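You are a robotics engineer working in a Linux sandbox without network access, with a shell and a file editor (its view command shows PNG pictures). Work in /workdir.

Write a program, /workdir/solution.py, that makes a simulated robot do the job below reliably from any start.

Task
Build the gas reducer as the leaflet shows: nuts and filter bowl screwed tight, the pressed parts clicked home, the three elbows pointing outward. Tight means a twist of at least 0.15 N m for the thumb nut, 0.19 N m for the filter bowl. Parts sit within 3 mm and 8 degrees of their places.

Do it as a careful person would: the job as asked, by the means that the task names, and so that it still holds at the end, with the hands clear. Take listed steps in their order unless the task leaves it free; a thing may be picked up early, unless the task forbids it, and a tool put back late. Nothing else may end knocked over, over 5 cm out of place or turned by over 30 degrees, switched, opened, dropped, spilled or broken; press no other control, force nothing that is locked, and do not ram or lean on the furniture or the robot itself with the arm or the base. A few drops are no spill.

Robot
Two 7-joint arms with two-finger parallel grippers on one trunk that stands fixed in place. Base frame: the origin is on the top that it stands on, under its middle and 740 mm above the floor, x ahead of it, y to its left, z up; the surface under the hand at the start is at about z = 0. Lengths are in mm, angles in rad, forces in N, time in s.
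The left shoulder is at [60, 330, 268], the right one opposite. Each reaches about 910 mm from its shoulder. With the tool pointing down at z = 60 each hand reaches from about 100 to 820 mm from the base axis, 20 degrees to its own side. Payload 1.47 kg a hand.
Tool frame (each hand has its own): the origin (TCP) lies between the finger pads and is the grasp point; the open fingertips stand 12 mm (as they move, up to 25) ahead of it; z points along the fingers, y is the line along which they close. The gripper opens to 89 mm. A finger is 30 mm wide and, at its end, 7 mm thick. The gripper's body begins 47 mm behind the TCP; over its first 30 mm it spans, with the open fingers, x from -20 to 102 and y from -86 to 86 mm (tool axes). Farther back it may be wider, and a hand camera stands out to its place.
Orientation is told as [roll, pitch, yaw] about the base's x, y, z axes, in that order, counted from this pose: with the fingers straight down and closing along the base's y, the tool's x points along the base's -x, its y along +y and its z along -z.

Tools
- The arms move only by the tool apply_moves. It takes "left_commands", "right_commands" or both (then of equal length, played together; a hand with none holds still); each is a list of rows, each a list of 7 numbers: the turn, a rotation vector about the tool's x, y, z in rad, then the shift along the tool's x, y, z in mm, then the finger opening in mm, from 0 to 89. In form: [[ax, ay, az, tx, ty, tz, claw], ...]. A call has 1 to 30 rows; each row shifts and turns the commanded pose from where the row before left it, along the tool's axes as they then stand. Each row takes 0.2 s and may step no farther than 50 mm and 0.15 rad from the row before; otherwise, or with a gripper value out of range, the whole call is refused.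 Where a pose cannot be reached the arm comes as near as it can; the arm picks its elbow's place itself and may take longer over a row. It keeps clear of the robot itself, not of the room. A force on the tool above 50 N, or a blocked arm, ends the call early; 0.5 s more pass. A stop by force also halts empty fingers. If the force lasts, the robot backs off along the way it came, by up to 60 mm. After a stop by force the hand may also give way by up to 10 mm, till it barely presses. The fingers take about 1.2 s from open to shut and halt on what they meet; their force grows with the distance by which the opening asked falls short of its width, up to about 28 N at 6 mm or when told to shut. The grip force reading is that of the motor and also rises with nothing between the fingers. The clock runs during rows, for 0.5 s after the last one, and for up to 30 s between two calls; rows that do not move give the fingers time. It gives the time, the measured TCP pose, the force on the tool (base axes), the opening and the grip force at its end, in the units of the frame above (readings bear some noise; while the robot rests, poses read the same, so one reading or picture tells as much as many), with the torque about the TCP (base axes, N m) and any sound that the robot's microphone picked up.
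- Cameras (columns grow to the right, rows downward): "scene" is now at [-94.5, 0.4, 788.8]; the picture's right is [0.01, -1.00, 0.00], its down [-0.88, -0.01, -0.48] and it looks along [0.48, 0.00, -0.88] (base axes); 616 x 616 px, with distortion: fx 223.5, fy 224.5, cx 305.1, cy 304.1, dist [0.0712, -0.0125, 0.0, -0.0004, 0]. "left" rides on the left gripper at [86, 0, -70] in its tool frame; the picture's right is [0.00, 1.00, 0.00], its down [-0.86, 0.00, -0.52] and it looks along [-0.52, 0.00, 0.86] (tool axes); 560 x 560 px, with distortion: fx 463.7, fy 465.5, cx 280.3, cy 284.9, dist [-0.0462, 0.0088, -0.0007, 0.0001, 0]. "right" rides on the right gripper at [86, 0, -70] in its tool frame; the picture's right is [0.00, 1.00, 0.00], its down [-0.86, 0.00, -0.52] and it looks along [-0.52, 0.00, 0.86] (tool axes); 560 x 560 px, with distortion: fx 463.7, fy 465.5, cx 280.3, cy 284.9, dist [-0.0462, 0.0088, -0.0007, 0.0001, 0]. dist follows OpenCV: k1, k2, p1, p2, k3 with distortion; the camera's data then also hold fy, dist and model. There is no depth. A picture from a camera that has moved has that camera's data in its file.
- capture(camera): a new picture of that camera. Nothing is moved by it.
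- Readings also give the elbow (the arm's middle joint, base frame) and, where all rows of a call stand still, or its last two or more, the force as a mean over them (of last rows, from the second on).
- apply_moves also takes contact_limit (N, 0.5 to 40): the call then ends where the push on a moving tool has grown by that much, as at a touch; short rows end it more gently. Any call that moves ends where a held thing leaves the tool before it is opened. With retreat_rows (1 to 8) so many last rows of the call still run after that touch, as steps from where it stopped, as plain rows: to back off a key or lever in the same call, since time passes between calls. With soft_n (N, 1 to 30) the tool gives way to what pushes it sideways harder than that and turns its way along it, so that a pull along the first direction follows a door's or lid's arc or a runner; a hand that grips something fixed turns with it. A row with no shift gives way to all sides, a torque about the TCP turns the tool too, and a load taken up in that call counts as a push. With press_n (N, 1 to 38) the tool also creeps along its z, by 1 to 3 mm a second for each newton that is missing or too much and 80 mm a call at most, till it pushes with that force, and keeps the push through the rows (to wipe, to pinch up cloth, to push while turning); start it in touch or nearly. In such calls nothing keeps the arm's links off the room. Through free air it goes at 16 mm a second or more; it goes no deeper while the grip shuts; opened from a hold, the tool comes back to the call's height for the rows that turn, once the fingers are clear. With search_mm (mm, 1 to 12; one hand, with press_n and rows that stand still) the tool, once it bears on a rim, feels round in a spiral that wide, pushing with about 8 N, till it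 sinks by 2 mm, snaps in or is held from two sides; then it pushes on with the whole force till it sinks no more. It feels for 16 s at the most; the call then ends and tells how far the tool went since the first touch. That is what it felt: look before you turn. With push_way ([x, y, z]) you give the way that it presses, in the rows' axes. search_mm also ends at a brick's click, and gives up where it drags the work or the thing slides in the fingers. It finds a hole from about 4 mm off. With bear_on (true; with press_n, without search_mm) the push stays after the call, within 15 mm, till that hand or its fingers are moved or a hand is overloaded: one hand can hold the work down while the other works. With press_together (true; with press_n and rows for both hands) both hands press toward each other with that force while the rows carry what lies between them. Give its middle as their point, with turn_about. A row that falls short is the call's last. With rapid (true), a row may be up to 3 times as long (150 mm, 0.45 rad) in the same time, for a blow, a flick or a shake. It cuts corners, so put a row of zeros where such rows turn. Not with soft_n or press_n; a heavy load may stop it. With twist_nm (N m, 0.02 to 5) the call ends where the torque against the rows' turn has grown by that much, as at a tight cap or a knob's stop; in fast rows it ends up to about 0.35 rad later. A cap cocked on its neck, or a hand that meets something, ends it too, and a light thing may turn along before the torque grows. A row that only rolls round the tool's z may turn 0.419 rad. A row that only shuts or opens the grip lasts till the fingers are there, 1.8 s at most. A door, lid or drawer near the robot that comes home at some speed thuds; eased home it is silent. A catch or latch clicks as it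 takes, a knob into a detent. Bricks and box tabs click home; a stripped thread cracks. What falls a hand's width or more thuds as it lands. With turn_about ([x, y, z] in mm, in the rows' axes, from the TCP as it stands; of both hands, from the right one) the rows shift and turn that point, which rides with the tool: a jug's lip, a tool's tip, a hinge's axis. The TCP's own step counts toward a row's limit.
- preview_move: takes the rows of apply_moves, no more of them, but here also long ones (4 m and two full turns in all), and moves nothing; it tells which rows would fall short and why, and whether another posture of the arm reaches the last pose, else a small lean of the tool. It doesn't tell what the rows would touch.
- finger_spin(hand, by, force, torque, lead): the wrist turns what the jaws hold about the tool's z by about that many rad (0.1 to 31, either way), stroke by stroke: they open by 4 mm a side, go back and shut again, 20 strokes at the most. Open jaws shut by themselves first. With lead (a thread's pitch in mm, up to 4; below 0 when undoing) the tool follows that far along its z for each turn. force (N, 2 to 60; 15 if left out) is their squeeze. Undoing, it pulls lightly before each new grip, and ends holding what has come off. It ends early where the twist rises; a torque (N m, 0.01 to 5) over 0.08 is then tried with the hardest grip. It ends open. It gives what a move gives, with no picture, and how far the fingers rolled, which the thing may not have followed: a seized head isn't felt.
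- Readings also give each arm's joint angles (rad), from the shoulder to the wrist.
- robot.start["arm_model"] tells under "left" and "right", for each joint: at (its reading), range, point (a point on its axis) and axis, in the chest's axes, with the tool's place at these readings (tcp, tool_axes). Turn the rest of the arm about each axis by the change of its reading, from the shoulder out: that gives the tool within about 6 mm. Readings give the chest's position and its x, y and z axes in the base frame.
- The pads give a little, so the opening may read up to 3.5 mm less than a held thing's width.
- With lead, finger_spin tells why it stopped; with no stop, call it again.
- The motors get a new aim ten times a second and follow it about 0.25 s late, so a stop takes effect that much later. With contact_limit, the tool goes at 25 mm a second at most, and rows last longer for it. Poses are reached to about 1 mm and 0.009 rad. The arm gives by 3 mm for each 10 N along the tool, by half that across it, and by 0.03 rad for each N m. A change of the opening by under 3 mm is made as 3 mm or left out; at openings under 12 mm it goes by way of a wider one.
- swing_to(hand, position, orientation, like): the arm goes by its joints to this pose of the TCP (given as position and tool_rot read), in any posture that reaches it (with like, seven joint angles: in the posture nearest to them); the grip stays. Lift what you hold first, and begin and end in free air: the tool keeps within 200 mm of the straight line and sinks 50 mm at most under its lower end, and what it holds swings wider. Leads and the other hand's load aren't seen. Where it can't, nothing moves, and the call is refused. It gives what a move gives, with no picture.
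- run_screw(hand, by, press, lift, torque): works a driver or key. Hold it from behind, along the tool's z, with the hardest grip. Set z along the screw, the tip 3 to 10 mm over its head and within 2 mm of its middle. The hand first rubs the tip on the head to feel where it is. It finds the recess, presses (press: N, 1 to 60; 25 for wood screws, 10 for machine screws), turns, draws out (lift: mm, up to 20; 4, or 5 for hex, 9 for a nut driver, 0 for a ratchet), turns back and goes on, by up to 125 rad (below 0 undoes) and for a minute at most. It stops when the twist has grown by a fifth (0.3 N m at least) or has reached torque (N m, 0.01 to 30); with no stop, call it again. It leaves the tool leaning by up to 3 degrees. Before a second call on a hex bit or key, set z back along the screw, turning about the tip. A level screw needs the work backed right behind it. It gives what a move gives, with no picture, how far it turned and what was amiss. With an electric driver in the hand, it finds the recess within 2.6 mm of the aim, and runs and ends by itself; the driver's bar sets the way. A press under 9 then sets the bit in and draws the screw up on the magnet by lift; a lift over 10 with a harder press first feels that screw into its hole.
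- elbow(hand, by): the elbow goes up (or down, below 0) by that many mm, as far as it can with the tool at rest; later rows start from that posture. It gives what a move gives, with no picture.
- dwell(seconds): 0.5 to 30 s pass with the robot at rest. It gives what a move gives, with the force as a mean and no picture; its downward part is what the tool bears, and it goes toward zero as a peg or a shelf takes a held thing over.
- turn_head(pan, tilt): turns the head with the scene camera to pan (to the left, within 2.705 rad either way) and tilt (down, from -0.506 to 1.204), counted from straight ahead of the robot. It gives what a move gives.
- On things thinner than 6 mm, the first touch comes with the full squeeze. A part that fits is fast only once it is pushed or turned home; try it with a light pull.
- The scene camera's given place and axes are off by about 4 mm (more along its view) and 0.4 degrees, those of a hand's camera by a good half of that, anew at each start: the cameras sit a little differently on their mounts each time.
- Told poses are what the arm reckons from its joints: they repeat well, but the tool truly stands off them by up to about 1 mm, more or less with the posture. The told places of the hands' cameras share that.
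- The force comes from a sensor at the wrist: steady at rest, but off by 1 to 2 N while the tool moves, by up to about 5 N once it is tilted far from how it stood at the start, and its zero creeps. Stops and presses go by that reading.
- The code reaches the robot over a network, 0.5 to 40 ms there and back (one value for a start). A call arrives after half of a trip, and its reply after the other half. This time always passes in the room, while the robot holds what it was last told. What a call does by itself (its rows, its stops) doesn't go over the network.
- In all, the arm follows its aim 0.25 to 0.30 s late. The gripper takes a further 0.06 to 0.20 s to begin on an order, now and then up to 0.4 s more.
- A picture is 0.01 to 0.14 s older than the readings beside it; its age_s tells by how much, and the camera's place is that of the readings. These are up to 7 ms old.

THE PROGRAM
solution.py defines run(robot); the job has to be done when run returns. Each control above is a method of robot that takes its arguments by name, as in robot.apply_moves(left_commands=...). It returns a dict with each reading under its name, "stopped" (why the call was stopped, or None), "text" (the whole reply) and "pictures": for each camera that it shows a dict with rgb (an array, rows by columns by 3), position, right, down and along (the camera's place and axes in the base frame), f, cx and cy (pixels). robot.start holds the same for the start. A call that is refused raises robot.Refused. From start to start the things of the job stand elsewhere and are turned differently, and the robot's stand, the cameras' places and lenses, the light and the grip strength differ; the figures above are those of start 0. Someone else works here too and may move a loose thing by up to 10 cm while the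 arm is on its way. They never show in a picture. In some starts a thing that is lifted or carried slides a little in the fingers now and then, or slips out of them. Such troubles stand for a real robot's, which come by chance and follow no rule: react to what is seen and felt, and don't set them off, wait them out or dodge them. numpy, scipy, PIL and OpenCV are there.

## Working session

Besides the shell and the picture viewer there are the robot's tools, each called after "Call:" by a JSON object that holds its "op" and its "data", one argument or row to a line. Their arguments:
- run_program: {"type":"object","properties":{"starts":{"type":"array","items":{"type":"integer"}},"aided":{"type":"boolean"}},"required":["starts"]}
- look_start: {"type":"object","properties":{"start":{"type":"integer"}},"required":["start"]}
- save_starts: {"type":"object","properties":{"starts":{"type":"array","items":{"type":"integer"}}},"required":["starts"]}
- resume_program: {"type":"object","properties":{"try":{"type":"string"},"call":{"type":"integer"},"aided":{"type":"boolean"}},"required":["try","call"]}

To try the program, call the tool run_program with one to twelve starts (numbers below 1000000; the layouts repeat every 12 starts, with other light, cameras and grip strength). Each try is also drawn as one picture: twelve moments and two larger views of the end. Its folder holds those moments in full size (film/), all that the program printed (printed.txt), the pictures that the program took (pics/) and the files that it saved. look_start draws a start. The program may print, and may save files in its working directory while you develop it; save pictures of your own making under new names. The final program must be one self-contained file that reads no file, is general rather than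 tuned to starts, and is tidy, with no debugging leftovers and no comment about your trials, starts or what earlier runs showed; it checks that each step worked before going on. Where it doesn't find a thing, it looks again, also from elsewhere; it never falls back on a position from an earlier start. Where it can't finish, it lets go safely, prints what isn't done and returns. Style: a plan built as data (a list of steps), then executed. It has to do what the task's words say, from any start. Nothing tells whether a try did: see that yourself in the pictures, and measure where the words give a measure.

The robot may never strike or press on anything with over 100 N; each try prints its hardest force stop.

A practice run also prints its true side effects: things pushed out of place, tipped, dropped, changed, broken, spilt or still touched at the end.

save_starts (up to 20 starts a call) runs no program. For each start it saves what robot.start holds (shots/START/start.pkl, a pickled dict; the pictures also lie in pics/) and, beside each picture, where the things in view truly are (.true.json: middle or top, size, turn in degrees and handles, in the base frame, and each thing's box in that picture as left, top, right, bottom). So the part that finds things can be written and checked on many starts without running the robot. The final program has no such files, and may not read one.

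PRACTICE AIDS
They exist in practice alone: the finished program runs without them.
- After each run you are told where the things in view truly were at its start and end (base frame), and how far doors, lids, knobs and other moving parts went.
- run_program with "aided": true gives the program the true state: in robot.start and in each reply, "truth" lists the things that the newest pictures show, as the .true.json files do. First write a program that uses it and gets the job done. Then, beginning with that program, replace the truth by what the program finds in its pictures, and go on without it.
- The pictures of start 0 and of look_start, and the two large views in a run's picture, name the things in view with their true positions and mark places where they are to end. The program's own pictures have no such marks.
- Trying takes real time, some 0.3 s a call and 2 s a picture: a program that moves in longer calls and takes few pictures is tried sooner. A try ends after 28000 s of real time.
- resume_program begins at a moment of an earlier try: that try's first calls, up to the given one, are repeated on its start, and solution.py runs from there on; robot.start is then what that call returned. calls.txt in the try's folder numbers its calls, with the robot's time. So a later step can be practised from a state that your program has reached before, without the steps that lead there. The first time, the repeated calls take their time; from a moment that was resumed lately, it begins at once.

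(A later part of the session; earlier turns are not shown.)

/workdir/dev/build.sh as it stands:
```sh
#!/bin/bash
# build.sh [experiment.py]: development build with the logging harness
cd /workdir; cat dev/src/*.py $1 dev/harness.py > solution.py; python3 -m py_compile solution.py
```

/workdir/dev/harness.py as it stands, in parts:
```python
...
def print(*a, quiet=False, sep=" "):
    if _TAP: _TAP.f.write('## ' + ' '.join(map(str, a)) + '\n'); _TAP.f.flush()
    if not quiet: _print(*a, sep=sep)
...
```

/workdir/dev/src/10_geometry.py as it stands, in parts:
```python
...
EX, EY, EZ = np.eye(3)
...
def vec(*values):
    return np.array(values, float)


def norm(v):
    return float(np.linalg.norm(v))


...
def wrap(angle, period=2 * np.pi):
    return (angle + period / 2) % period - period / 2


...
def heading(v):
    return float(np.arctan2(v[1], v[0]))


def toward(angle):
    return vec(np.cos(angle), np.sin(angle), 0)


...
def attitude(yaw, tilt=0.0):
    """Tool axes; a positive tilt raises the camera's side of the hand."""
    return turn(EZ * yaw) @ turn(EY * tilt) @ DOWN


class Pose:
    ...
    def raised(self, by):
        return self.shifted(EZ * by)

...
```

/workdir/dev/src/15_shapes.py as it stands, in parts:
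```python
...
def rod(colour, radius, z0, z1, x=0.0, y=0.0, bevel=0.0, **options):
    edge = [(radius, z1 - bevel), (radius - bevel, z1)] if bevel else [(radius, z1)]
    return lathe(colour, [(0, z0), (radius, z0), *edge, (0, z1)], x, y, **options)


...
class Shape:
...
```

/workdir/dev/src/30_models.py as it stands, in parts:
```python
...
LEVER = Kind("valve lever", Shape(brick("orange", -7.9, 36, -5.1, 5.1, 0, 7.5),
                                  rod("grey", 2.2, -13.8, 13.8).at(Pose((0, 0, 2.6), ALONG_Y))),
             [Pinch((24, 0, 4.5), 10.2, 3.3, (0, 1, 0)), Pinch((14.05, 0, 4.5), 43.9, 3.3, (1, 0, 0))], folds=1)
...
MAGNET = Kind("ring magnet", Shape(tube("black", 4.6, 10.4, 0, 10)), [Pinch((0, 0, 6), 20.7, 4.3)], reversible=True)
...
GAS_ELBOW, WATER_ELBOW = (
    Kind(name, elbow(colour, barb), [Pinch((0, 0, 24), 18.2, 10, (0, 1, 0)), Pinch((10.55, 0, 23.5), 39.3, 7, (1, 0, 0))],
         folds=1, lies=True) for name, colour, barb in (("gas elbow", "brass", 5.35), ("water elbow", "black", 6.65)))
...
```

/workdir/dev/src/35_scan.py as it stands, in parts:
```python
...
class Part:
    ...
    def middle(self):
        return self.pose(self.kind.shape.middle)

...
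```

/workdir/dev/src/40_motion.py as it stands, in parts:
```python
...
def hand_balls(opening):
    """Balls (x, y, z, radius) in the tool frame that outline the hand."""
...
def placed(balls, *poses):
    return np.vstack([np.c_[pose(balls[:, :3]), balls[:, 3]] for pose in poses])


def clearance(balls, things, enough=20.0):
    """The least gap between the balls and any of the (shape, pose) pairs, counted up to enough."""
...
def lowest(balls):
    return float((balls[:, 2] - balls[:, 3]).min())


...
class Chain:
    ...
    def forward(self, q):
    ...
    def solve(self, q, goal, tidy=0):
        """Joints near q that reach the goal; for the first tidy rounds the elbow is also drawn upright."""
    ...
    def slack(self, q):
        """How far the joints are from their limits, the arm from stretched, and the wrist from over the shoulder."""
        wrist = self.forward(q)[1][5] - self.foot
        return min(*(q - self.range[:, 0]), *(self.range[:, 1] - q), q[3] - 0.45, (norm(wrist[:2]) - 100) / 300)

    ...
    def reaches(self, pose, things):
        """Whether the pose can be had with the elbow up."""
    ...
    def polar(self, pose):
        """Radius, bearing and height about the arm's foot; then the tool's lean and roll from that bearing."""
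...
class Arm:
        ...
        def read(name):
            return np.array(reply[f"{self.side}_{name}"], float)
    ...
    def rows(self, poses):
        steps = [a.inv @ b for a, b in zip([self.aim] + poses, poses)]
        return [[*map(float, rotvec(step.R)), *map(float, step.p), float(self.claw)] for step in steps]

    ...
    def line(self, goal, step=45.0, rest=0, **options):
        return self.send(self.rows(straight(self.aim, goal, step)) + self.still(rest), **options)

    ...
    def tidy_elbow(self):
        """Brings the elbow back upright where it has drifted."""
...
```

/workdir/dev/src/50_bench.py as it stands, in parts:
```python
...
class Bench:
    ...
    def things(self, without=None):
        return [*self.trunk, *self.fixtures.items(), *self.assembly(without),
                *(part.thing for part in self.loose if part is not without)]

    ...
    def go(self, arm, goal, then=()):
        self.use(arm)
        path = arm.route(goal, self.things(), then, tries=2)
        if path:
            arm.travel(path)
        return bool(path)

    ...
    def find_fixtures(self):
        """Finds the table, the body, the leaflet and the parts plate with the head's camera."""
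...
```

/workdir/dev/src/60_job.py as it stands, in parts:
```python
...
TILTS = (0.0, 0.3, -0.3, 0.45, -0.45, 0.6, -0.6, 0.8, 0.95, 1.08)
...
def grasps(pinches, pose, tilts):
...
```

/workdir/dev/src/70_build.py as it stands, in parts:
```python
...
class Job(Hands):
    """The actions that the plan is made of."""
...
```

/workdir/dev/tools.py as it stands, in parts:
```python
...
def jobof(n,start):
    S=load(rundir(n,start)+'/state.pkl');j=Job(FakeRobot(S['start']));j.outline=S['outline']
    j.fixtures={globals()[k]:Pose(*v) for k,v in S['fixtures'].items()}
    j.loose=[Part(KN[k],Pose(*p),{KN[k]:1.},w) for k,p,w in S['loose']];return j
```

```bash
cd /workdir; cat > /tmp/v.py <<'E'
exec(open('/workdir/dev/tools.py').read())
j=jobof(23,31)
c=j.arms[0].chain
print(c.range); t,p,a=c.forward(np.zeros(7)); print(p,a,t.p,t.R)
for r in (95,110,125,140,160,180):
  for tilt,roll in ((0,np.pi),(-.3,np.pi),(-.45,np.pi),(-.6,np.pi),(.3,0.3),(.6,0.3),(.8,0.3),(.6,np.pi/2)):
    pose=Pose(c.foot+vec(r,0,28),attitude(roll,tilt))
    out = pose((0, 0, -190)) - c.foot
    q = vec(heading(out), 0.2, 0, 2.0, 0, 1.0, c.polar(pose)[5] - np.pi)
    q[[0, 6]] *= c.axes[0, 2], -c.axes[0, 2]
    q = c.solve(q, pose, tidy=20)
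    print(r,tilt,round(roll,1),round(norm(out[:2])),q,q is not None and round(c.slack(q),2),round(clearance(placed(hand_balls(35),pose),j.trunk,99)))
E
python3 /tmp/v.py; grep -h "near the robot\|fall short" runs/0*/log.txt | sed 's/.*-> //' | grep -v '^\[' | sed 's/[0-9.]\+/N/g' | cut -c1-200 | sort | uniq -c | sort -rn | head -12
```

```text
[[-3.05  3.05]
 [-2.02  2.06]
 [-3.05  3.05]
 [-0.05  3.16]
 [-3.05  3.05]
 [-1.66  3.11]
 [-3.05  3.05]]
[[  60.27  330.19  268.1 ]
 [  60.27  330.19  268.1 ]
 [  60.24  330.16  561.13]
 [ 112.78  330.17  561.18]
 [  35.29  330.14  903.72]
 [  35.29  330.14  903.72]
 [ -40.62  330.2  1000.73]] [[ 0.  0. -1.]
 [ 0.  1.  0.]
 [ 0.  0. -1.]
 [ 0.  1.  0.]
 [-0.  0. -1.]
 [ 0.  1.  0.]
 [-0.  0. -1.]] [ -40.57  330.2  1150.53] [[-1. -0.  0.]
 [ 0. -1. -0.]
 [ 0. -0.  1.]]
95 0 3.1 95 None False -52
95 -0.3 3.1 151 [-0.   -0.82 -0.    3.29 -0.    0.97  0.  ] -0.13 5
95 -0.45 3.1 178 [-0.   -0.5  -0.    3.16 -0.    0.93  0.  ] 0.0 9
95 -0.6 3.1 202 [-0.   -0.27 -0.    3.03 -0.    0.98  0.  ] 0.13 7
95 0.3 0.3 150 [-0.11 -0.84 -0.    3.3   0.07  0.98 -3.  ] -0.14 -6
95 0.6 0.3 200 [-0.16 -0.28  0.    3.04  0.09  0.97 -3.08] -0.03 -5
95 0.8 0.3 229 [-0.18 -0.02  0.    2.88  0.1   1.08 -3.1 ] -0.05 3
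95 0.6 1.6 143 [-0.87 -0.6  -0.01  3.26  0.44  1.01 -2.78] -0.1 -4
110 0 3.1 110 None False -39
110 -0.3 3.1 166 [-0.   -0.68 -0.    3.24 -0.    0.88  0.  ] -0.08 19
110 -0.45 3.1 193 [-0.   -0.42 -0.    3.11 -0.    0.9   0.  ] 0.05 23
110 -0.6 3.1 217 [-0.   -0.21 -0.    2.98 -0.    0.97  0.  ] 0.18 21
110 0.3 0.3 164 [-0.1  -0.69 -0.    3.24  0.08  0.89 -3.  ] -0.08 -19
110 0.6 0.3 215 [-0.15 -0.22  0.    2.99  0.1   0.97 -3.08] -0.02 10
110 0.8 0.3 244 [-0.17  0.02  0.    2.83  0.1   1.09 -3.1 ] -0.05 14
110 0.6 1.6 154 [-0.78 -0.52 -0.01  3.22  0.51  0.96 -2.76] -0.07 -2
125 0 3.1 125 None False -24
125 -0.3 3.1 181 [-0.   -0.57 -0.    3.18 -0.    0.83  0.  ] -0.03 33
125 -0.45 3.1 208 [-0.   -0.35 -0.    3.05 -0.    0.88  0.  ] 0.1 38
125 -0.6 3.1 232 [-0.   -0.16 -0.    2.93 -0.    0.97  0.  ] 0.23 36
125 0.3 0.3 179 [-0.09 -0.58 -0.    3.19  0.08  0.83 -3.  ] -0.03 -7
125 0.6 0.3 230 [-0.14 -0.17  0.    2.94  0.11  0.97 -3.07] -0.02 24
125 0.8 0.3 258 [-0.16  0.06  0.    2.78  0.11  1.1  -3.1 ] -0.04 29
125 0.6 1.6 165 [-0.7  -0.46 -0.01  3.19  0.57  0.91 -2.74] -0.03 11
140 0 3.1 140 [-0.   -1.2  -0.    3.43 -0.    0.91  0.  ] -0.27 -9
140 -0.3 3.1 196 [-0.   -0.48 -0.    3.13 -0.    0.79  0.  ] 0.03 48
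140 -0.45 3.1 223 [-0.   -0.28 -0.    3.   -0.    0.87  0.  ] 0.15 53
140 -0.6 3.1 247 [-0.   -0.11 -0.    2.88 -0.    0.97  0.  ] 0.28 51
140 0.3 0.3 194 [-0.08 -0.49 -0.    3.14  0.09  0.79 -2.99] 0.02 8
140 0.6 0.3 245 [-0.13 -0.12  0.    2.89  0.11  0.97 -3.07] -0.01 31
140 0.8 0.3 273 [-0.16  0.09  0.    2.73  0.12  1.12 -3.09] -0.04 40
140 0.6 1.6 176 [-0.63 -0.4  -0.01  3.15  0.63  0.88 -2.73] 0.01 26
160 0 3.1 160 [-0.   -0.84 -0.    3.34 -0.    0.64  0.  ] -0.18 11
160 -0.3 3.1 216 [-0.   -0.38 -0.    3.07 -0.    0.76  0.  ] 0.09 62
160 -0.45 3.1 243 [-0.   -0.21 -0.    2.94 -0.    0.86  0.  ] 0.22 72
160 -0.6 3.1 267 [-0.   -0.05 -0.    2.81 -0.    0.98  0.  ] 0.35 70
160 0.3 0.3 214 [-0.07 -0.39 -0.    3.07  0.1   0.75 -2.99] 0.06 27
160 0.6 0.3 264 [-0.12 -0.06  0.    2.82  0.12  0.98 -3.06] -0.01 40
160 0.8 0.3 293 [-0.15  0.14  0.    2.66  0.12  1.14 -3.08] -0.03 55
160 0.6 1.6 193 [-0.56 -0.32 -0.    3.09  0.69  0.85 -2.72] 0.07 45
180 0 3.1 180 [-0.   -0.63 -0.    3.26 -0.    0.51  0.  ] -0.1 31
180 -0.3 3.1 236 [-0.   -0.29 -0.    3.   -0.    0.74  0.  ] 0.16 78
180 -0.45 3.1 263 [-0.   -0.14 -0.    2.87 -0.    0.86  0.  ] 0.29 92
180 -0.6 3.1 287 [-0.    0.   -0.    2.74 -0.    0.99  0.  ] 0.42 90
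180 0.3 0.3 234 [-0.06 -0.3  -0.    3.01  0.1   0.73 -2.99] 0.06 47
180 0.6 0.3 284 [-0.12 -0.01  0.    2.76  0.13  0.99 -3.06] -0.0 54
180 0.8 0.3 313 [-0.14  0.18  0.    2.59  0.13  1.16 -3.08] -0.02 72
180 0.6 1.6 210 [-0.5  -0.25 -0.    3.04  0.74  0.82 -2.71] 0.12 64
     41  right hand would fall short: row N (row N: the arm would meet the other arm; short by N mm and N rad; another posture of the arm reaches the last pose)
     23  right hand would fall short: row N, N, N, N, N, N, N, N, N (row N: the arm would meet the other arm; short by N mm and N rad; another posture of the arm reaches the last pose)
     23  left hand would fall short: row N, N, N, N, N, N, N, N, N (row N: the arm would meet the other arm; short by N mm and N rad; another posture of the arm reaches the last pose)
     17  right hand would fall short: row N, N (row N: the arm would meet the other arm; short by N mm and N rad; another posture of the arm reaches the last pose)
     14  right hand would fall short: row N, N, N (row N: the arm would meet the other arm; short by N mm and N rad; another posture of the arm reaches the last pose)
     12  right hand would fall short: row N, N, N, N, N, N, N, N, N, N (row N: the arm would meet the other arm; short by N mm and N rad; another posture of the arm reaches the last pose)
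     10  right hand would fall short: row N, N, N, N, N, N, N, N (row N: the arm would meet the other arm; short by N mm and N rad; another posture of the arm reaches the last pose)
     10  left hand would fall short: row N, N, N, N, N, N, N, N, N, N (row N: the arm would meet the other arm; short by N mm and N rad; another posture of the arm reaches the last pose)
      8  left hand would fall short: row N, N, N, N, N, N, N, N, N, N, N (row N: the arm would meet the other arm; short by N mm and N rad; no clear posture reaches the last pose from here; it does with the t
      7  left hand would fall short: row N, N, N, N, N, N, N, N, N (row N: the arm would meet the other arm; short by N mm and N rad; no clear posture reaches the last pose from here; it does with the tool tu
      7  left hand would fall short: row N, N, N, N, N, N, N (row N: the arm would meet the other arm; short by N mm and N rad; no clear posture reaches the last pose from here; it does with the tool turned b
      7  left hand would fall short: row N, N, N (row N: the arm would meet the other arm; short by N mm and N rad; no clear posture reaches the last pose from here; it does with the tool turned by [-N, N, N]
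```

View /workdir/runs/023_start31/film.png

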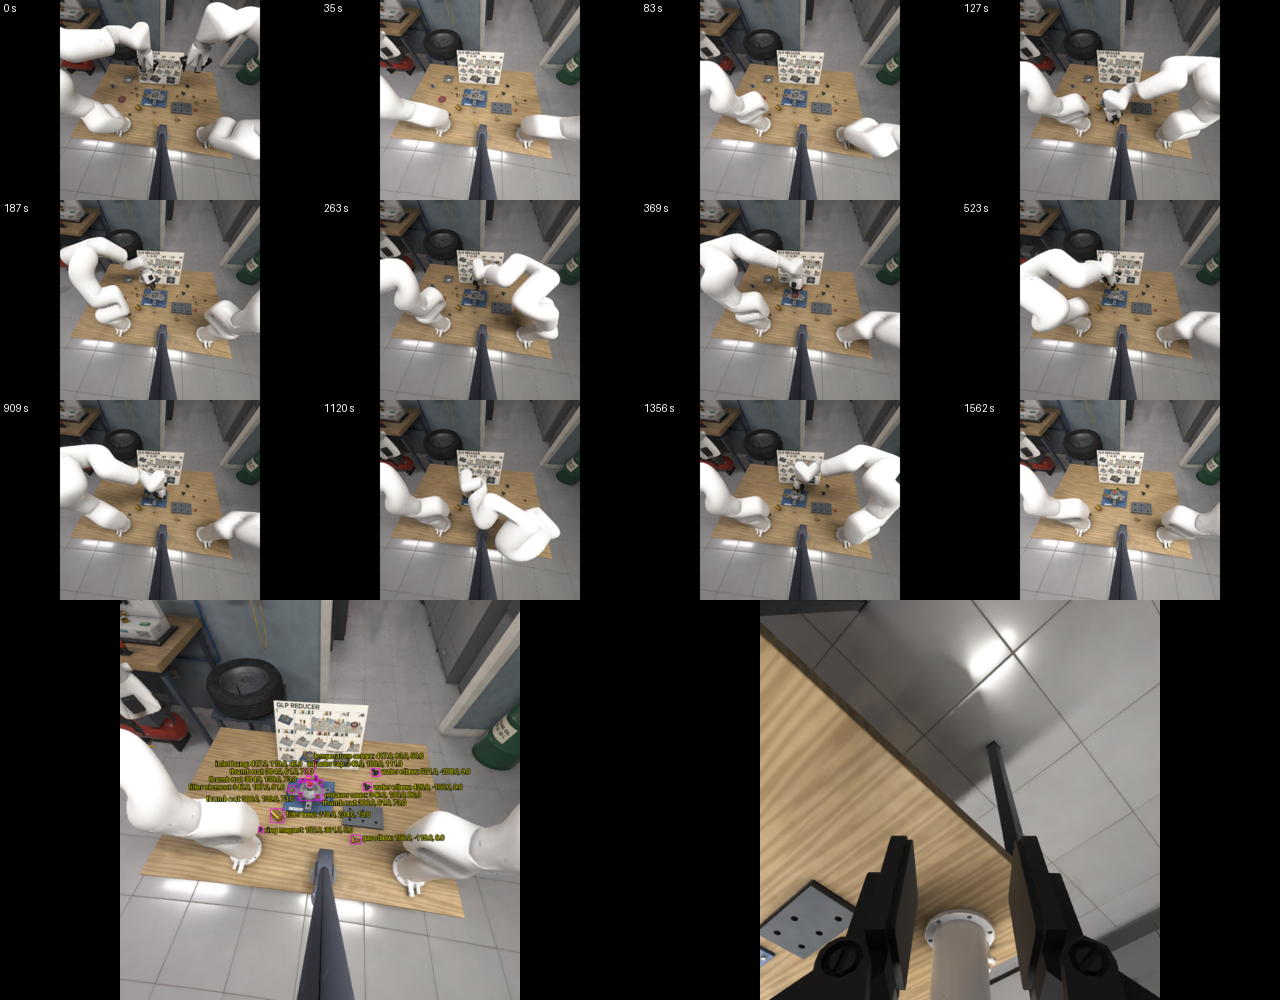

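```bash
cd /workdir; for s in 32 33 34; do echo "--- $s"; awk '/no move 0/{f=1} f' runs/023_start$s/log.txt | tail -32 | head -14 | cut -c1-300; done; cat > /tmp/v.py <<'E'
exec(open('/workdir/dev/tools.py').read())
for s,kind,xy,a in ((31,MAGNET,(152,301),0),(32,LEVER,(177,362),0),(33,GAS_ELBOW,(193,-316),1),(34,WATER_ELBOW,(206,-400),1)):
    j=jobof(23,s); part=min(j.loose,key=lambda p:norm(p.middle[:2]-xy)); things=j.things(without=part); c=j.arms[a].chain
    print(s,part.kind.name,part.middle,part.pose.R[:,0],part.pose.axis,[(p.kind.name,p.middle[:2].round()) for p in j.loose if 1<norm(p.middle-part.middle)<170])
    for g in grasps(kind.pinches,part.pose,TILTS):
        pol=c.polar(g.tool)
        if kind is MAGNET and abs(wrap(pol[5],np.pi))>.3: continue
        balls = placed(hand_balls(round(g.pinch.width+8)), *(g.tool.raised(up) for up in (0, 12, 30, 60)))
        w=norm((g.tool((0,0,-190))-c.foot)[:2])
        if w>185: print('  ',g.pinch.width,g.tilt,'roll',round(pol[5],2),'wrist',round(w),'room',round(clearance(balls,things,30)),'low',round(lowest(balls[balls[:,3]>8])),'self',round(clearance(balls,[part.thing],1),1),c.reaches(g.tool,things),c.reaches(g.lifted,things),c.reaches(g.tool,[]))
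E
python3 /tmp/v.py
```

```text
--- 32
## valve lever: the valve lever cannot be reached from above
## ===== valve lever
181 t379.6 apply_moves {'right':(2,[0.0,0.0,0.0,-11.28,39.3,-59.4],89.0),'contact_limit':8} -> [213.9,302.7,158.5] [-0.003,-0.295,2.742] [0.1,0.0,0.2] [0.02,0.03,0.0] 88.8 0.1 q[0.9,0.7,0.4,1.3,0.0,1.1,1.7] 
182 tNone preview_move {'right':(15,[0.02,0.31,0.17,521.09,683.6,-311.02],89.0)} ->  every row is in reach
183 t386.2 apply_moves {'right':(30,[0.02,0.31,0.17,524.93,681.72,-306.99],89.0)} -> [376.5,-544.6,298.2] [-0.005,-0.002,2.547] [0.0,0.2,0.0] [-0.01,0.01,0.01] 88.8 0.0 q[-0.3,-0.3,-0.3,2.2,-0.1,1.3,0.1] 
184 tNone preview_move {'right':(16,[-0.02,-0.31,-0.18,-535.07,-715.36,363.66],89.0)} ->  every row is in reach
185 t392.9 apply_moves {'right':(30,[0.01,-0.29,-0.17,-454.05,-707.0,332.35],89.0)} -> [297.2,299.3,110.3] [-0.035,-0.276,2.742] [0.2,-0.2,0.0] [0.05,0.02,0.0] 88.8 0.1 q[0.9,0.8,0.3,1.2,0.0,1.1,1.5] 
186 t394.2 apply_moves {'right':(4,[-0.03,-0.02,-0.01,-76.94,-10.3,35.93],89.0)} -> [223.6,342.2,97.5] [0.0,-0.298,2.749] [-0.2,0.2,0.3] [-0.02,-0.02,0.01] 88.8 0.0 q[1.1,0.9,0.3,1.1,0.0,1.1,1.6] 
187 tNone capture {'camera':'right'} -> #38 
## seen diaphragm[217. 478.]1? valve lever[177. 362.]1
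## no move 0
## no move 6
## no move 0
## valve lever: the valve lever cannot be reached from above
--- 33
## gas elbow: the gas elbow cannot be reached from above
## ===== gas elbow
650 tNone preview_move {'left':(16,[0.0,0.29,0.07,690.8,-517.34,-401.6],89.0)} ->  every row is in reach
651 t1807.4 apply_moves {'left':(30,[-0.0,0.3,0.07,698.04,-488.98,-387.82],89.0)} -> [397.4,607.5,322.2] [0.012,0.002,-2.388] [0.0,-0.8,-0.3] [0.09,0.02,-0.02] 88.8 0.1 q[-0.4,-0.2,-0.3,1.9,-0.0,1.4,0.1] 
652 t1808.8 apply_moves {'left':(1,[0.01,-0.0,0.0,-5.61,-28.84,-7.62],89.0)} -> [374.3,624.6,328.9] [-0.002,-0.002,-2.387] [0.4,-1.0,-0.1] [0.14,0.05,-0.02] 88.8 0.1 q[-0.4,-0.2,-0.3,1.9,-0.1,1.4,0.1] 
653 tNone preview_move {'right':(1,[0.0,-0.0,0.0,-0.0,-0.0,0.0],89.0)} ->  every row is in reach
654 t1810.1 apply_moves {'right':(1,[0.0,-0.0,0.0,-0.0,-0.0,0.0],89.0)} -> [375.5,-622.3,330.2] [0.005,-0.002,2.393] [-0.3,-0.3,-1.1] [0.03,-0.03,0.0] 88.8 0.1 q[-0.2,-0.2,-0.5,1.9,-0.1,1.4,0.1] 
655 tNone preview_move {'left':(16,[-0.01,-0.3,-0.07,-696.24,519.19,375.76],89.0)} ->  every row is in reach
656 t1817.4 apply_moves {'left':(30,[-0.02,-0.29,-0.06,-658.14,532.47,364.42],89.0)} -> [268.3,-262.4,110.3] [0.023,-0.291,-2.354] [0.1,-1.1,-0.3] [0.13,0.03,-0.06] 88.8 0.0 q[0.8,0.6,0.4,1.7,0.1,0.8,1.9] 
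657 t1819.3 apply_moves {'left':(3,[0.02,-0.01,-0.0,-36.34,-13.83,18.21],89.0)} -> [229.5,-281.1,103.0] [0.0,-0.298,-2.354] [0.0,-1.0,-0.3] [0.12,0.03,-0.06] 88.8 0.0 q[0.9,0.6,0.4,1.6,0.0,0.8,2.0] 
658 tNone capture {'camera':'left'} -> #128 
## seen gas elbow[ 193. -317.]0
## no move 0
## no move 0
--- 34
744 tNone capture {'camera':'right'} -> #138 
## seen water elbow[ 207. -400.]0
## no move 0
## no move 0
## no move 0
## water elbow: the water elbow cannot be reached from above
## ===== water elbow
745 tNone preview_move {'right':(8,[-0.0,0.3,-0.04,183.69,39.29,-260.58],89.0)} ->  every row is in reach
746 t1905.2 apply_moves {'right':(8,[-0.0,0.3,-0.04,183.69,39.29,-260.58],89.0)} -> [374.0,-623.3,330.5] [-0.002,0.002,2.395] [0.4,-0.4,0.0] [0.04,0.03,0.02] 88.9 0.0 q[-0.7,-0.2,-0.1,1.9,-0.0,1.4,0.0] 
747 tNone preview_move {'right':(8,[0.01,-0.3,0.04,-192.61,-40.16,253.9],89.0)} ->  every row is in reach
748 t1907.9 apply_moves {'right':(10,[0.01,-0.3,0.04,-192.61,-40.16,253.9],89.0)} -> [241.9,-436.0,103.3] [0.002,-0.297,2.361] [0.5,-0.4,0.3] [0.01,0.04,0.04] 88.9 0.0 q[-0.6,-0.5,0.0,2.8,0.1,1.1,0.1] 
749 tNone capture {'camera':'right'} -> #139 
## seen water elbow[ 207. -400.]0
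## no move 0
31 ring magnet [152.55 300.63   5.  ] [1. 0. 0.] [0. 0. 1.] [('filter bowl', array([218., 234.]))]
   20.7 0.6 roll 0.3 wrist 205 room -8 low 52 self 1 False False False
   20.7 0.8 roll 0.29 wrist 238 room -15 low 46 self 1 False False False
   20.7 0.95 roll 0.28 wrist 259 room 5 low 31 self 1 False False False
   20.7 1.08 roll 0.28 wrist 274 room 3 low 16 self 1 False False False
   20.7 -0.6 roll 2.94 wrist 206 room 6 low 27 self 1 False False True
   20.7 -0.6 roll 3.19 wrist 208 room 7 low 27 self 1 False False True
   20.7 -0.6 roll 3.44 wrist 205 room 6 low 27 self 1 False False True
   20.7 0.6 roll 6.08 wrist 206 room -8 low 52 self 1 False False False
   20.7 0.8 roll 6.08 wrist 239 room -15 low 46 self 1 False False False
   20.7 0.95 roll 6.09 wrist 260 room -1 low 31 self 1 False False False
   20.7 1.08 roll 6.09 wrist 275 room -9 low 16 self 1 False False False
   20.7 0.6 roll 0.05 wrist 208 room -8 low 52 self 1 False False False
   20.7 0.8 roll 0.04 wrist 240 room -15 low 46 self 1 False False False
   20.7 0.95 roll 0.04 wrist 262 room 6 low 31 self 1 False False False
   20.7 1.08 roll 0.04 wrist 276 room 0 low 16 self 1 False False False
32 valve lever [176.8  359.84   3.75] [0.66 0.75 0.  ] [0. 0. 1.] [('diaphragm', array([217., 477.])), ('water elbow', array([181., 194.]))]
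   10.2 0.45 roll 0.56 wrist 203 room -16 low 54 self 1 False False True
   10.2 0.6 roll 0.55 wrist 230 room -9 low 51 self 1 False False False
   10.2 0.8 roll 0.53 wrist 262 room 16 low 46 self 1 False False False
   10.2 0.95 roll 0.52 wrist 283 room 26 low 31 self 1 False False False
   10.2 1.08 roll 0.51 wrist 298 room 14 low 16 self 1 False False False
   10.2 -0.45 roll 3.7 wrist 203 room 16 low 46 self 1 False False True
   10.2 -0.6 roll 3.69 wrist 230 room 28 low 27 self 1 False False True
   43.9 0.6 roll 5.33 wrist 203 room -8 low 52 self 1 False False True
   43.9 0.8 roll 5.36 wrist 233 room 6 low 46 self 1 False False False
   43.9 0.95 roll 5.37 wrist 252 room 14 low 30 self 1 False True False
   43.9 1.08 roll 5.39 wrist 267 room -9 low 15 self 1 False False False
   43.9 -0.6 roll 2.19 wrist 203 room 17 low 26 self 1 False False True
33 gas elbow [ 193.23 -316.72    7.74] [ 0.9   0.41 -0.13] [ 0.41 -0.91  0.  ] [('inlet bung', array([ 316., -224.]))]
   39.3 0.6 roll 5.11 wrist 204 room 14 low 52 self 1 False False True
   39.3 0.8 roll 5.13 wrist 230 room 22 low 46 self 1 False False True
   39.3 0.95 roll 5.14 wrist 248 room 30 low 30 self 1 False True False
   39.3 1.08 roll 5.15 wrist 260 room 30 low 16 self 1 False True False
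   39.3 -0.6 roll 1.97 wrist 204 room 29 low 26 self 1 False False True
34 water elbow [ 207.09 -399.51    8.24] [-0.99 -0.12 -0.08] [-0.12  0.99  0.  ] [('adjuster cap', array([ 235., -467.]))]
   39.3 -0.3 roll 2.11 wrist 195 room -3 low 56 self 1 False False False
   39.3 -0.45 roll 2.11 wrist 215 room -2 low 45 self 1 False False True
   39.3 -0.6 roll 2.12 wrist 235 room -2 low 26 self 1 False False True
   39.3 0.3 roll 5.25 wrist 195 room -3 low 56 self 1 False False False
   39.3 0.45 roll 5.25 wrist 215 room -2 low 55 self 1 False False True
   39.3 0.6 roll 5.26 wrist 235 room -2 low 52 self 1 False False True
   39.3 0.8 roll 5.27 wrist 262 room -2 low 46 self 1 True True True
   39.3 0.95 roll 5.28 wrist 279 room -2 low 30 self 1 False True False
   39.3 1.08 roll 5.29 wrist 292 room -3 low 16 self 1 False True False
```

```bash
cd /workdir; cat > dev/e10.py <<'E'
def run(robot):
    import re
    job = Job(robot); job.find_fixtures()
    L, R = job.arms; foot = L.chain.foot
    job.trunk = job.trunk[:1]
    cases = [(L, 0, r, t) for r, t in ((np.pi,0),(np.pi,-.3),(np.pi,-.45),(np.pi,-.6),(np.pi,-.75),(2.0,-.6),(4.3,-.6),(5.2,.6),(5.2,.8),(5.2,.95),(1.0,.8),(1.57,0))]
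    cases += [(R, b, r, t) for b, r, t in ((-.3,np.pi,0),(-.3,np.pi,-.3),(-.3,np.pi,-.6),(-.3,np.pi,-.75),(.3,np.pi,-.6),(-1.2,np.pi,0),(-1.2,np.pi,-.6),(-.3,1.57,0),(-1.2,1.57,0),(-.6,.6,.6),(-.6,.6,.95))]
    for arm, bearing, roll, tilt in cases:
        P = lambda r, z=93: Pose(foot + toward(bearing) * r + EZ * z, attitude(bearing + roll, tilt))
        arm.claw = 35.
        try:
            if not job.go(arm, P(270, 110)): print('no go', arm.side, bearing, roll, tilt); continue
        except Trouble as e: print(e); continue
        arm.tidy_elbow(); arm.line(P(260), rest=2)
        radii = list(range(250, 69, -10)); res = []
        for z in (93, 28):
            t = robot.preview_move(**{arm.side + '_commands': arm.rows([P(r, z) for r in radii])})['text']
            m = re.search(r'\(row (\d+): ([^;]*)', t); res.append((radii[int(m[1]) - 1], m[2][-22:]) if m else 'ok')
        for r in radii:
            q = arm.chain.solve(arm.q, P(r))
            if q is None or clearance(placed(hand_balls(35), P(r)), [(Shape(rod('white', 60, 0, 320), spacing=8), Pose(foot))]) < 8: why = 'model'; break
            rep = arm.line(P(r), rest=1); why = str(rep['stopped'])[28:75]
            if rep['stopped'] or norm(arm.pose.p - P(r).p) > 4: break
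        B = placed(hand_balls(35), arm.pose); d = np.linalg.norm(B[:, :2] - foot[:2], axis=1) - B[:, 3]
        W = arm.chain.forward(arm.q)[1]
        print(arm.side, bearing, round(roll, 1), tilt, 'prev', res, 'got', round(norm((arm.pose.p - foot)[:2])), why, 'near', round(d.min()), hand_balls(35)[d.argmin()].round(), 'fingers', round(d[B[:, 3] < 8].min()), 'wrist', (W[5] - foot).round(), arm.q.round(1))
        arm.line(P(270, 110), rest=1)
E
dev/build.sh dev/e10.py
```

```text
(no output)
```

Call:
{"op": "run_program", "data": {
  "starts": [2],
  "aided": true
}}

```text
start 2: the program ran to its end; ended at 472 s after 472 calls; force stops 0; side effects: none; picture: runs/024_start2/film.png
truly, at the start (base frame, mm): valve pin middle [371.0, 149.0, 7.0], turned -117.0 degrees; valve lever middle [233.0, 196.0, 4.0], turned 89.0 degrees; diaphragm middle [113.0, 215.0, 11.0], turned 148.0 degrees; main spring middle [262.0, 451.0, 15.0], turned -22.0 degrees; spring seat middle [402.0, 219.0, 7.0], turned 108.0 degrees; reducer cover middle [286.0, 334.0, 27.0], turned -92.0 degrees; filter element middle [210.0, 132.0, 13.0], turned -57.0 degrees; ring magnet middle [197.0, 32.0, 5.0], turned 129.0 degrees; thumb nut middle [127.0, 45.0, 7.0], turned 8.0 degrees; thumb nut middle [188.0, -105.0, 7.0], turned -28.0 degrees; thumb nut middle [469.0, -87.0, 7.0], turned 152.0 degrees; thumb nut middle [106.0, -61.0, 7.0], turned 163.0 degrees; adjuster cap middle [460.0, 181.0, 7.0], turned 158.0 degrees; filter bowl middle [520.0, 277.0, 19.0], turned 161.0 degrees; water elbow middle [486.0, -331.0, 9.0], turned -69.0 degrees; water elbow middle [437.0, -148.0, 9.0], turned -151.0 degrees
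truly, at the end (base frame, mm): valve pin middle [371.0, 149.0, 7.0], turned -117.0 degrees; valve lever middle [233.0, 196.0, 4.0], turned 89.0 degrees; diaphragm middle [113.0, 215.0, 11.0], turned 148.0 degrees; main spring middle [262.0, 451.0, 15.0], turned -22.0 degrees; spring seat middle [402.0, 219.0, 7.0], turned 108.0 degrees; reducer cover middle [286.0, 334.0, 27.0], turned -92.0 degrees; filter element middle [210.0, 132.0, 13.0], turned -57.0 degrees; ring magnet middle [197.0, 32.0, 5.0], turned 129.0 degrees; thumb nut middle [127.0, 45.0, 7.0], turned 8.0 degrees; thumb nut middle [188.0, -105.0, 7.0], turned -28.0 degrees; thumb nut middle [469.0, -87.0, 7.0], turned 152.0 degrees; thumb nut middle [106.0, -61.0, 7.0], turned 163.0 degrees; adjuster cap middle [460.0, 181.0, 7.0], turned 158.0 degrees; filter bowl middle [520.0, 277.0, 19.0], turned 161.0 degrees; water elbow middle [437.0, -148.0, 9.0], turned -151.0 degrees; gas elbow middle [399.0, -217.0, 8.0], turned -122.0 degrees
 1.0 0.8 prev [(110, " meet the robot's body"), (110, " meet the robot's body")] got 120  near 87 [12. 21. 21.  3.] fingers 87 wrist [169. 119. 317.] [-0.3 -0.3 -0.3  2.9  0.2  1.3 -2.8]
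left 0 1.6 0 prev [(140, '(1 is at the shoulder)'), (170, '(1 is at the shoulder)')] got 145  near 79 [  0.  58. -47.   9.] fingers 110 wrist [ 95.  57. 341.] [ 0.8 -2.  -1.1  3.2 -1.1  2.  -0.7]
right -0.3 3.1 0 prev [(110, 'uld meet the other arm'), (120, " meet the robot's body")] got 130 model near 71 [-44.  -7. -92.  15.] fingers 116 wrist [ 108. -113.  339.] [ 1.4  0.7 -0.   1.5  0.   1.   1.7]
right -0.3 3.1 -0.3 prev [(100, " meet the robot's body"), (90, " meet the robot's body")] got 104  near 75 [-44.   7. -92.  15.] fingers 86 wrist [ 140. -122.  331.] [1.2 0.7 0.1 1.5 0.3 1.  1.5]
right -0.3 3.1 -0.6 prev [(100, " meet the robot's body"), (90, " meet the robot's body")] got 109  near 86 [-12.  21.  21.   3.] fingers 86 wrist [ 196. -136.  312.] [1.1 0.8 0.2 1.5 0.5 1.  1.2]
right -0.3 3.1 -0.75 prev [(100, " meet the robot's body"), (90, " meet the robot's body")] got 111  near 87 [-12. -21.  21.   3.] fingers 87 wrist [ 226. -141.  296.] [1.  0.8 0.3 1.4 0.6 1.1 1.1]
no go right 0.3 3.141592653589793 -0.6
right -1.2 3.1 0 prev [(120, 'uld meet the other arm'), (110, " meet the robot's body")] got 130 model near 71 [ -44.    7. -110.   15.] fingers 116 wrist [  43. -195.  341.] [ 1.4  0.4  0.1  1.9 -0.   0.8  2.7]
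right -1.2 3.1 -0.6 prev [(90, " meet the robot's body"), (80, " meet the robot's body")] got 101  near 78 [-12. -21.  21.   3.] fingers 78 wrist [  17. -249.  299.] [ 1.6  0.3 -0.1  2.2  1.3  0.3  1.5]
right -0.3 1.6 0 prev [(130, " meet the robot's body"), (140, " meet the robot's body")] got 141 model near 74 [  0.  58. -47.   9.] fingers 105 wrist [ 106. -111.  340.] [ 1.6  0.7 -0.4  1.4  0.3  1.   3.1]
right -1.2 1.6 0 prev [(120, " meet the robot's body"), (130, " meet the robot's body")] got 140 model near 73 [  0.  58. -47.   9.] fingers 104 wrist [  55. -206.  340.] [ 1.1  0.4  0.4  2.  -0.2  0.8 -1.9]
right -0.6 0.6 0.6 prev [(110, " meet the robot's body"), (100, " meet the robot's body")] got 120 model near 77 [ 95.   0. -85.  20.] fingers 87 wrist [ 206. -132.  319.] [ 1.1  0.8  0.2  1.4  0.5  1.2 -2.1]
right -0.6 0.6 0.95 prev [(110, " meet the robot's body"), (100, " meet the robot's body")] got 118  near 83 [12. 21. 21.  3.] fingers 83 wrist [ 272. -128.  274.] [ 1.   1.   0.2  1.2  0.7  1.5 -2.2]
real 346s, in calls 341s, pictures 1
```

```bash
cd /workdir; head -11 runs/024_start2/printed.txt | cut -c1-250; grep apply_moves runs/024_start2/log.txt | grep -i "reach\|short\|block" | head -3 | cut -c150-500
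```

```text
left 0 3.1 0 prev [(140, '(1 is at the shoulder)'), (170, '(1 is at the shoulder)')] got 146  near 87 [ -44.    7. -110.   15.] fingers 132 wrist [ 96.  58. 340.] [ 0.8 -2.  -1.1  3.2 -1.1  2.   0.8]
left 0 3.1 -0.3 prev [(100, " meet the robot's body"), (90, " meet the robot's body")] got 105  near 75 [-44.   7. -92.  15.] fingers 86 wrist [134.  60. 342.] [ 0.9 -1.7 -1.1  3.1 -0.9  2.   0.9]
left 0 3.1 -0.45 prev [(100, " meet the robot's body"), (90, " meet the robot's body")] got 106  near 86 [-12. -21.  21.   3.] fingers 86 wrist [175.  63. 334.] [ 1.1 -1.6 -1.2  2.9 -0.9  1.9  1. ]
left 0 3.1 -0.6 prev [(100, " meet the robot's body"), (90, " meet the robot's body")] got 109  near 86 [-12.  21.  21.   3.] fingers 86 wrist [215.  65. 321.] [ 1.2 -1.5 -1.3  2.8 -0.8  1.9  1. ]
left 0 3.1 -0.75 prev [(100, " meet the robot's body"), (90, " meet the robot's body")] got 111  near 87 [-12.  21.  21.   3.] fingers 87 wrist [250.  64. 300.] [ 1.3 -1.4 -1.5  2.7 -0.8  1.9  1. ]
left 0 2.0 -0.6 prev [(110, " meet the robot's body"), (110, " meet the robot's body")] got 118  near 82 [  0.  58. -47.   9.] fingers 87 wrist [184. -63. 335.] [ 1.7 -1.5 -1.2  2.9 -1.   2.1  0.5]
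left 0 4.3 -0.6 prev [(110, " meet the robot's body"), (110, " meet the robot's body")] got 120  near 81 [  0. -58. -47.   9.] fingers 88 wrist [105. 156. 298.] [ 0.4 -1.7 -1.4  3.  -0.9  1.8  1.6]
left 0 5.2 0.6 prev [(110, " meet the robot's body"), (110, " meet the robot's body")] got 119  near 86 [  0. -58. -47.   9.] fingers 87 wrist [131. -86. 338.] [ 0.5 -0.7  0.1  3.  -0.2  1.3  2.7]
left 0 5.2 0.8 prev [(110, " meet the robot's body"), (110, " meet the robot's body")] got 119  near 87 [  5. -26.  10.   3.] fingers 87 wrist [ 158. -121.  316.] [ 0.5 -0.4  0.2  2.9 -0.3  1.3  2.9]
left 0 5.2 0.95 prev [(110, " meet the robot's body"), (110, " meet the robot's body")] got 119  near 87 [ 12. -21.  21.   3.] fingers 87 wrist [ 180. -146.  298.] [ 0.5 -0.2  0.2  2.8 -0.3  1.4  2.9]
left 0 1.0 0.8 prev [(110, " meet the robot's body"), (110, " meet the robot's body")] got 120  near 87 [12. 21. 21.  3.] fingers 87 wrist [169. 119. 317.] [-0.3 -0.3 -0.3  2.9  0.2  1.3 -2.8]
q[0.8,-2.0,-1.1,3.2,-1.1,2.0,0.8] left hand out of reach, approached as far as the arm can: row 1 (row 1: joint 2, 4 at its end (1 is at the shoulder); short by 6.0 mm and 0.0 rad)
 0.1 q[0.9,-1.7,-1.1,3.1,-0.9,2.0,0.9] left hand out of reach, approached as far as the arm can: row 1 (row 1: the arm would meet the robot's body; short by 5.0 mm and 0.0 rad)
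1.1,-1.6,-1.2,2.9,-0.9,1.9,1.0] left hand out of reach, approached as far as the arm can: row 1 (row 1: the arm would meet the robot's body; short by 6.0 mm and 0.0 rad)
```

```bash
cd /workdir; cat > dev/e10.py <<'E'
def run(robot):
    job = Job(robot); job.find_fixtures()
    L, R = job.arms
    job.trunk = job.trunk[:1]
    cases = [(R, R.chain.foot, b, np.pi, -.45, (32, 50, 93, 140)) for b in (-1.4, -.9, -.45, 0, .3, .9, 1.4)]
    cases += [(R, vec(0, 0, 0), b, np.pi, -.6, (50, 93)) for b in (-1.5, -1.0)]
    for arm, foot, bearing, roll, tilt, zs in cases:
        P = lambda r, z=93: Pose(foot + toward(bearing) * r + EZ * z, attitude(bearing + roll, tilt))
        arm.claw = 12.
        try:
            if not job.go(arm, P(190 if foot.any() else 150, 110)): print('no go', arm.side, bearing, roll, tilt); continue
        except Trouble as e: print(e); continue
        res = []
        for z in zs:
            arm.line(P(135, z), rest=2)
            rep = arm.line(P(84, z), rest=2, step=60, contact_limit=4)
            B = placed(hand_balls(12), arm.pose); d = np.linalg.norm(B[:, :2] - foot[:2], axis=1) - B[:, 3]
            res.append((z, round(d.min()), round(B[d.argmin(), 2]), round(d[B[:, 3] < 8].min()), bool(rep['stopped']), 'out of reach' in rep['text']))
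            arm.line(P(135, z))
        print(foot, bearing, res)
        arm.line(P(190 if foot.any() else 150, 110), rest=1)
E
dev/build.sh dev/e10.py
```

```text
(no output)
```

Call:
{"op": "run_program", "data": {
  "starts": [2],
  "aided": true
}}

```text
start 2: the program crashed; ended at 22 s after 11 calls; force stops 0; side effects: none; picture: runs/025_start2/film.png
truly, at the start (base frame, mm): valve pin middle [371.0, 149.0, 7.0], turned -117.0 degrees; valve lever middle [233.0, 196.0, 4.0], turned 89.0 degrees; diaphragm middle [113.0, 215.0, 11.0], turned 148.0 degrees; main spring middle [262.0, 451.0, 15.0], turned -22.0 degrees; spring seat middle [402.0, 219.0, 7.0], turned 108.0 degrees; reducer cover middle [286.0, 334.0, 27.0], turned -92.0 degrees; filter element middle [210.0, 132.0, 13.0], turned -57.0 degrees; ring magnet middle [197.0, 32.0, 5.0], turned 129.0 degrees; thumb nut middle [127.0, 45.0, 7.0], turned 8.0 degrees; thumb nut middle [188.0, -105.0, 7.0], turned -28.0 degrees; thumb nut middle [469.0, -87.0, 7.0], turned 152.0 degrees; thumb nut middle [106.0, -61.0, 7.0], turned 163.0 degrees; adjuster cap middle [460.0, 181.0, 7.0], turned 158.0 degrees; filter bowl middle [520.0, 277.0, 19.0], turned 161.0 degrees; water elbow middle [486.0, -331.0, 9.0], turned -69.0 degrees; water elbow middle [437.0, -148.0, 9.0], turned -151.0 degrees
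truly, at the end (base frame, mm): valve pin middle [371.0, 149.0, 7.0], turned -117.0 degrees; valve lever middle [233.0, 196.0, 4.0], turned 89.0 degrees; diaphragm middle [113.0, 215.0, 11.0], turned 148.0 degrees; main spring middle [262.0, 451.0, 15.0], turned -22.0 degrees; spring seat middle [402.0, 219.0, 7.0], turned 108.0 degrees; reducer cover middle [286.0, 334.0, 27.0], turned -92.0 degrees; filter element middle [210.0, 132.0, 13.0], turned -57.0 degrees; ring magnet middle [197.0, 32.0, 5.0], turned 129.0 degrees; thumb nut middle [127.0, 45.0, 7.0], turned 8.0 degrees; thumb nut middle [188.0, -105.0, 7.0], turned -28.0 degrees; thumb nut middle [469.0, -87.0, 7.0], turned 152.0 degrees; thumb nut middle [106.0, -61.0, 7.0], turned 163.0 degrees; adjuster cap middle [460.0, 181.0, 7.0], turned 158.0 degrees; filter bowl middle [520.0, 277.0, 19.0], turned 161.0 degrees; water elbow middle [486.0, -331.0, 9.0], turned -69.0 degrees; water elbow middle [437.0, -148.0, 9.0], turned -151.0 degrees
real 17s, in calls 15s, pictures 1
Traceback (most recent call last):
  File "solution.py", line 2108, in run
    try: _inner(_TAP)
         ~~~~~~^^^^^^
  File "solution.py", line 2053, in run
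    rep = arm.line(P(84, z), rest=2, step=60, contact_limit=4)
  File "solution.py", line 1047, in line
    return self.send(self.rows(straight(self.aim, goal, step)) + self.still(rest), **options)
           ~~~~~~~~~^^^^^^^^^^^^^^^^^^^^^^^^^^^^^^^^^^^^^^^^^^^^^^^^^^^^^^^^^^^^^^^^^^^^^^^^^
  File "solution.py", line 1036, in send
    reply = self.note(self.robot.apply_moves(**{f"{self.side}_commands": batch}, **options))
                      ~~~~~~~~~~~~~~~~~~~~~~^^^^^^^^^^^^^^^^^^^^^^^^^^^^^^^^^^^^^^^^^^^^^^^
  File "solution.py", line 2072, in call
    try: r = fn(**kw)
             ~~^^^^^^
Refused: row 1 steps farther than a row can; nothing moved
```

```bash
cd /workdir; sed -i 's/step=60, //' dev/e10.py; dev/build.sh dev/e10.py
```

```text
(no output)
```

Call:
{"op": "run_program", "data": {
  "starts": [2],
  "aided": true
}}

```text
start 2: the program ran to its end; ended at 161 s after 112 calls; force stops 0; side effects: none; picture: runs/026_start2/film.png
truly, at the start (base frame, mm): valve pin middle [371.0, 149.0, 7.0], turned -117.0 degrees; valve lever middle [233.0, 196.0, 4.0], turned 89.0 degrees; diaphragm middle [113.0, 215.0, 11.0], turned 148.0 degrees; main spring middle [262.0, 451.0, 15.0], turned -22.0 degrees; spring seat middle [402.0, 219.0, 7.0], turned 108.0 degrees; reducer cover middle [286.0, 334.0, 27.0], turned -92.0 degrees; filter element middle [210.0, 132.0, 13.0], turned -57.0 degrees; ring magnet middle [197.0, 32.0, 5.0], turned 129.0 degrees; thumb nut middle [127.0, 45.0, 7.0], turned 8.0 degrees; thumb nut middle [188.0, -105.0, 7.0], turned -28.0 degrees; thumb nut middle [469.0, -87.0, 7.0], turned 152.0 degrees; thumb nut middle [106.0, -61.0, 7.0], turned 163.0 degrees; adjuster cap middle [460.0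, 181.0, 7.0], turned 158.0 degrees; filter bowl middle [520.0, 277.0, 19.0], turned 161.0 degrees; water elbow middle [486.0, -331.0, 9.0], turned -69.0 degrees; water elbow middle [437.0, -148.0, 9.0], turned -151.0 degrees
truly, at the end (base frame, mm): valve pin middle [371.0, 149.0, 7.0], turned -117.0 degrees; valve lever middle [233.0, 196.0, 4.0], turned 89.0 degrees; diaphragm middle [113.0, 215.0, 11.0], turned 148.0 degrees; main spring middle [262.0, 451.0, 15.0], turned -22.0 degrees; spring seat middle [402.0, 219.0, 7.0], turned 108.0 degrees; reducer cover middle [286.0, 334.0, 27.0], turned -92.0 degrees; filter element middle [210.0, 132.0, 13.0], turned -57.0 degrees; ring magnet middle [197.0, 32.0, 5.0], turned 129.0 degrees; thumb nut middle [127.0, 45.0, 7.0], turned 8.0 degrees; thumb nut middle [469.0, -87.0, 7.0], turned 152.0 degrees; thumb nut middle [106.0, -61.0, 7.0], turned 163.0 degrees; adjuster cap middle [460.0, 181.0, 7.0], turned 158.0 degrees; filter bowl middle [520.0, 277.0, 19.0], turned 161.0 degrees; water elbow middle [486.0, -331.0, 9.0], turned -69.0 degrees; water elbow middle [437.0, -148.0, 9.0], turned -151.0 degrees; temperature sensor middle [183.0, -40.0, 8.0], turned 129.0 degrees
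[  59.93 -329.91    0.  ] -1.4 [(32, 64, 17, 64, False, False), (50, 72, 35, 72, False, True), (93, 73, 78, 73, False, True), (140, 70, 126, 70, False, True)]
[  59.93 -329.91    0.  ] -0.9 [(32, 71, 17, 71, False, True), (50, 80, 35, 80, False, True), (93, 81, 78, 81, False, True), (140, 75, 125, 75, False, True)]
[  59.93 -329.91    0.  ] -0.45 [(32, 76, 17, 76, False, True), (50, 84, 35, 84, False, True), (93, 84, 79, 84, False, True), (140, 75, 125, 75, False, True)]
[  59.93 -329.91    0.  ] 0 [(32, 77, 18, 77, False, True), (50, 86, 35, 86, False, True), (93, 87, 79, 87, False, True), (140, 75, 125, 75, False, True)]
[  59.93 -329.91    0.  ] 0.3 [(32, 77, 18, 77, False, True), (50, 85, 36, 85, False, True), (93, 85, 78, 85, False, True), (140, 74, 125, 74, False, True)]
[  59.93 -329.91    0.  ] 0.9 [(32, 71, 18, 71, False, True), (50, 79, 35, 79, False, True), (93, 79, 78, 79, False, True), (140, 68, 125, 68, False, True)]
[  59.93 -329.91    0.  ] 1.4 [(32, 69, 17, 69, False, True), (50, 73, 35, 73, False, True), (93, 71, 78, 71, False, True), (140, 65, 125, 65, False, True)]
no go right -1.5 3.141592653589793 -0.6
no go right -1.0 3.141592653589793 -0.6
real 115s, in calls 112s, pictures 1
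```

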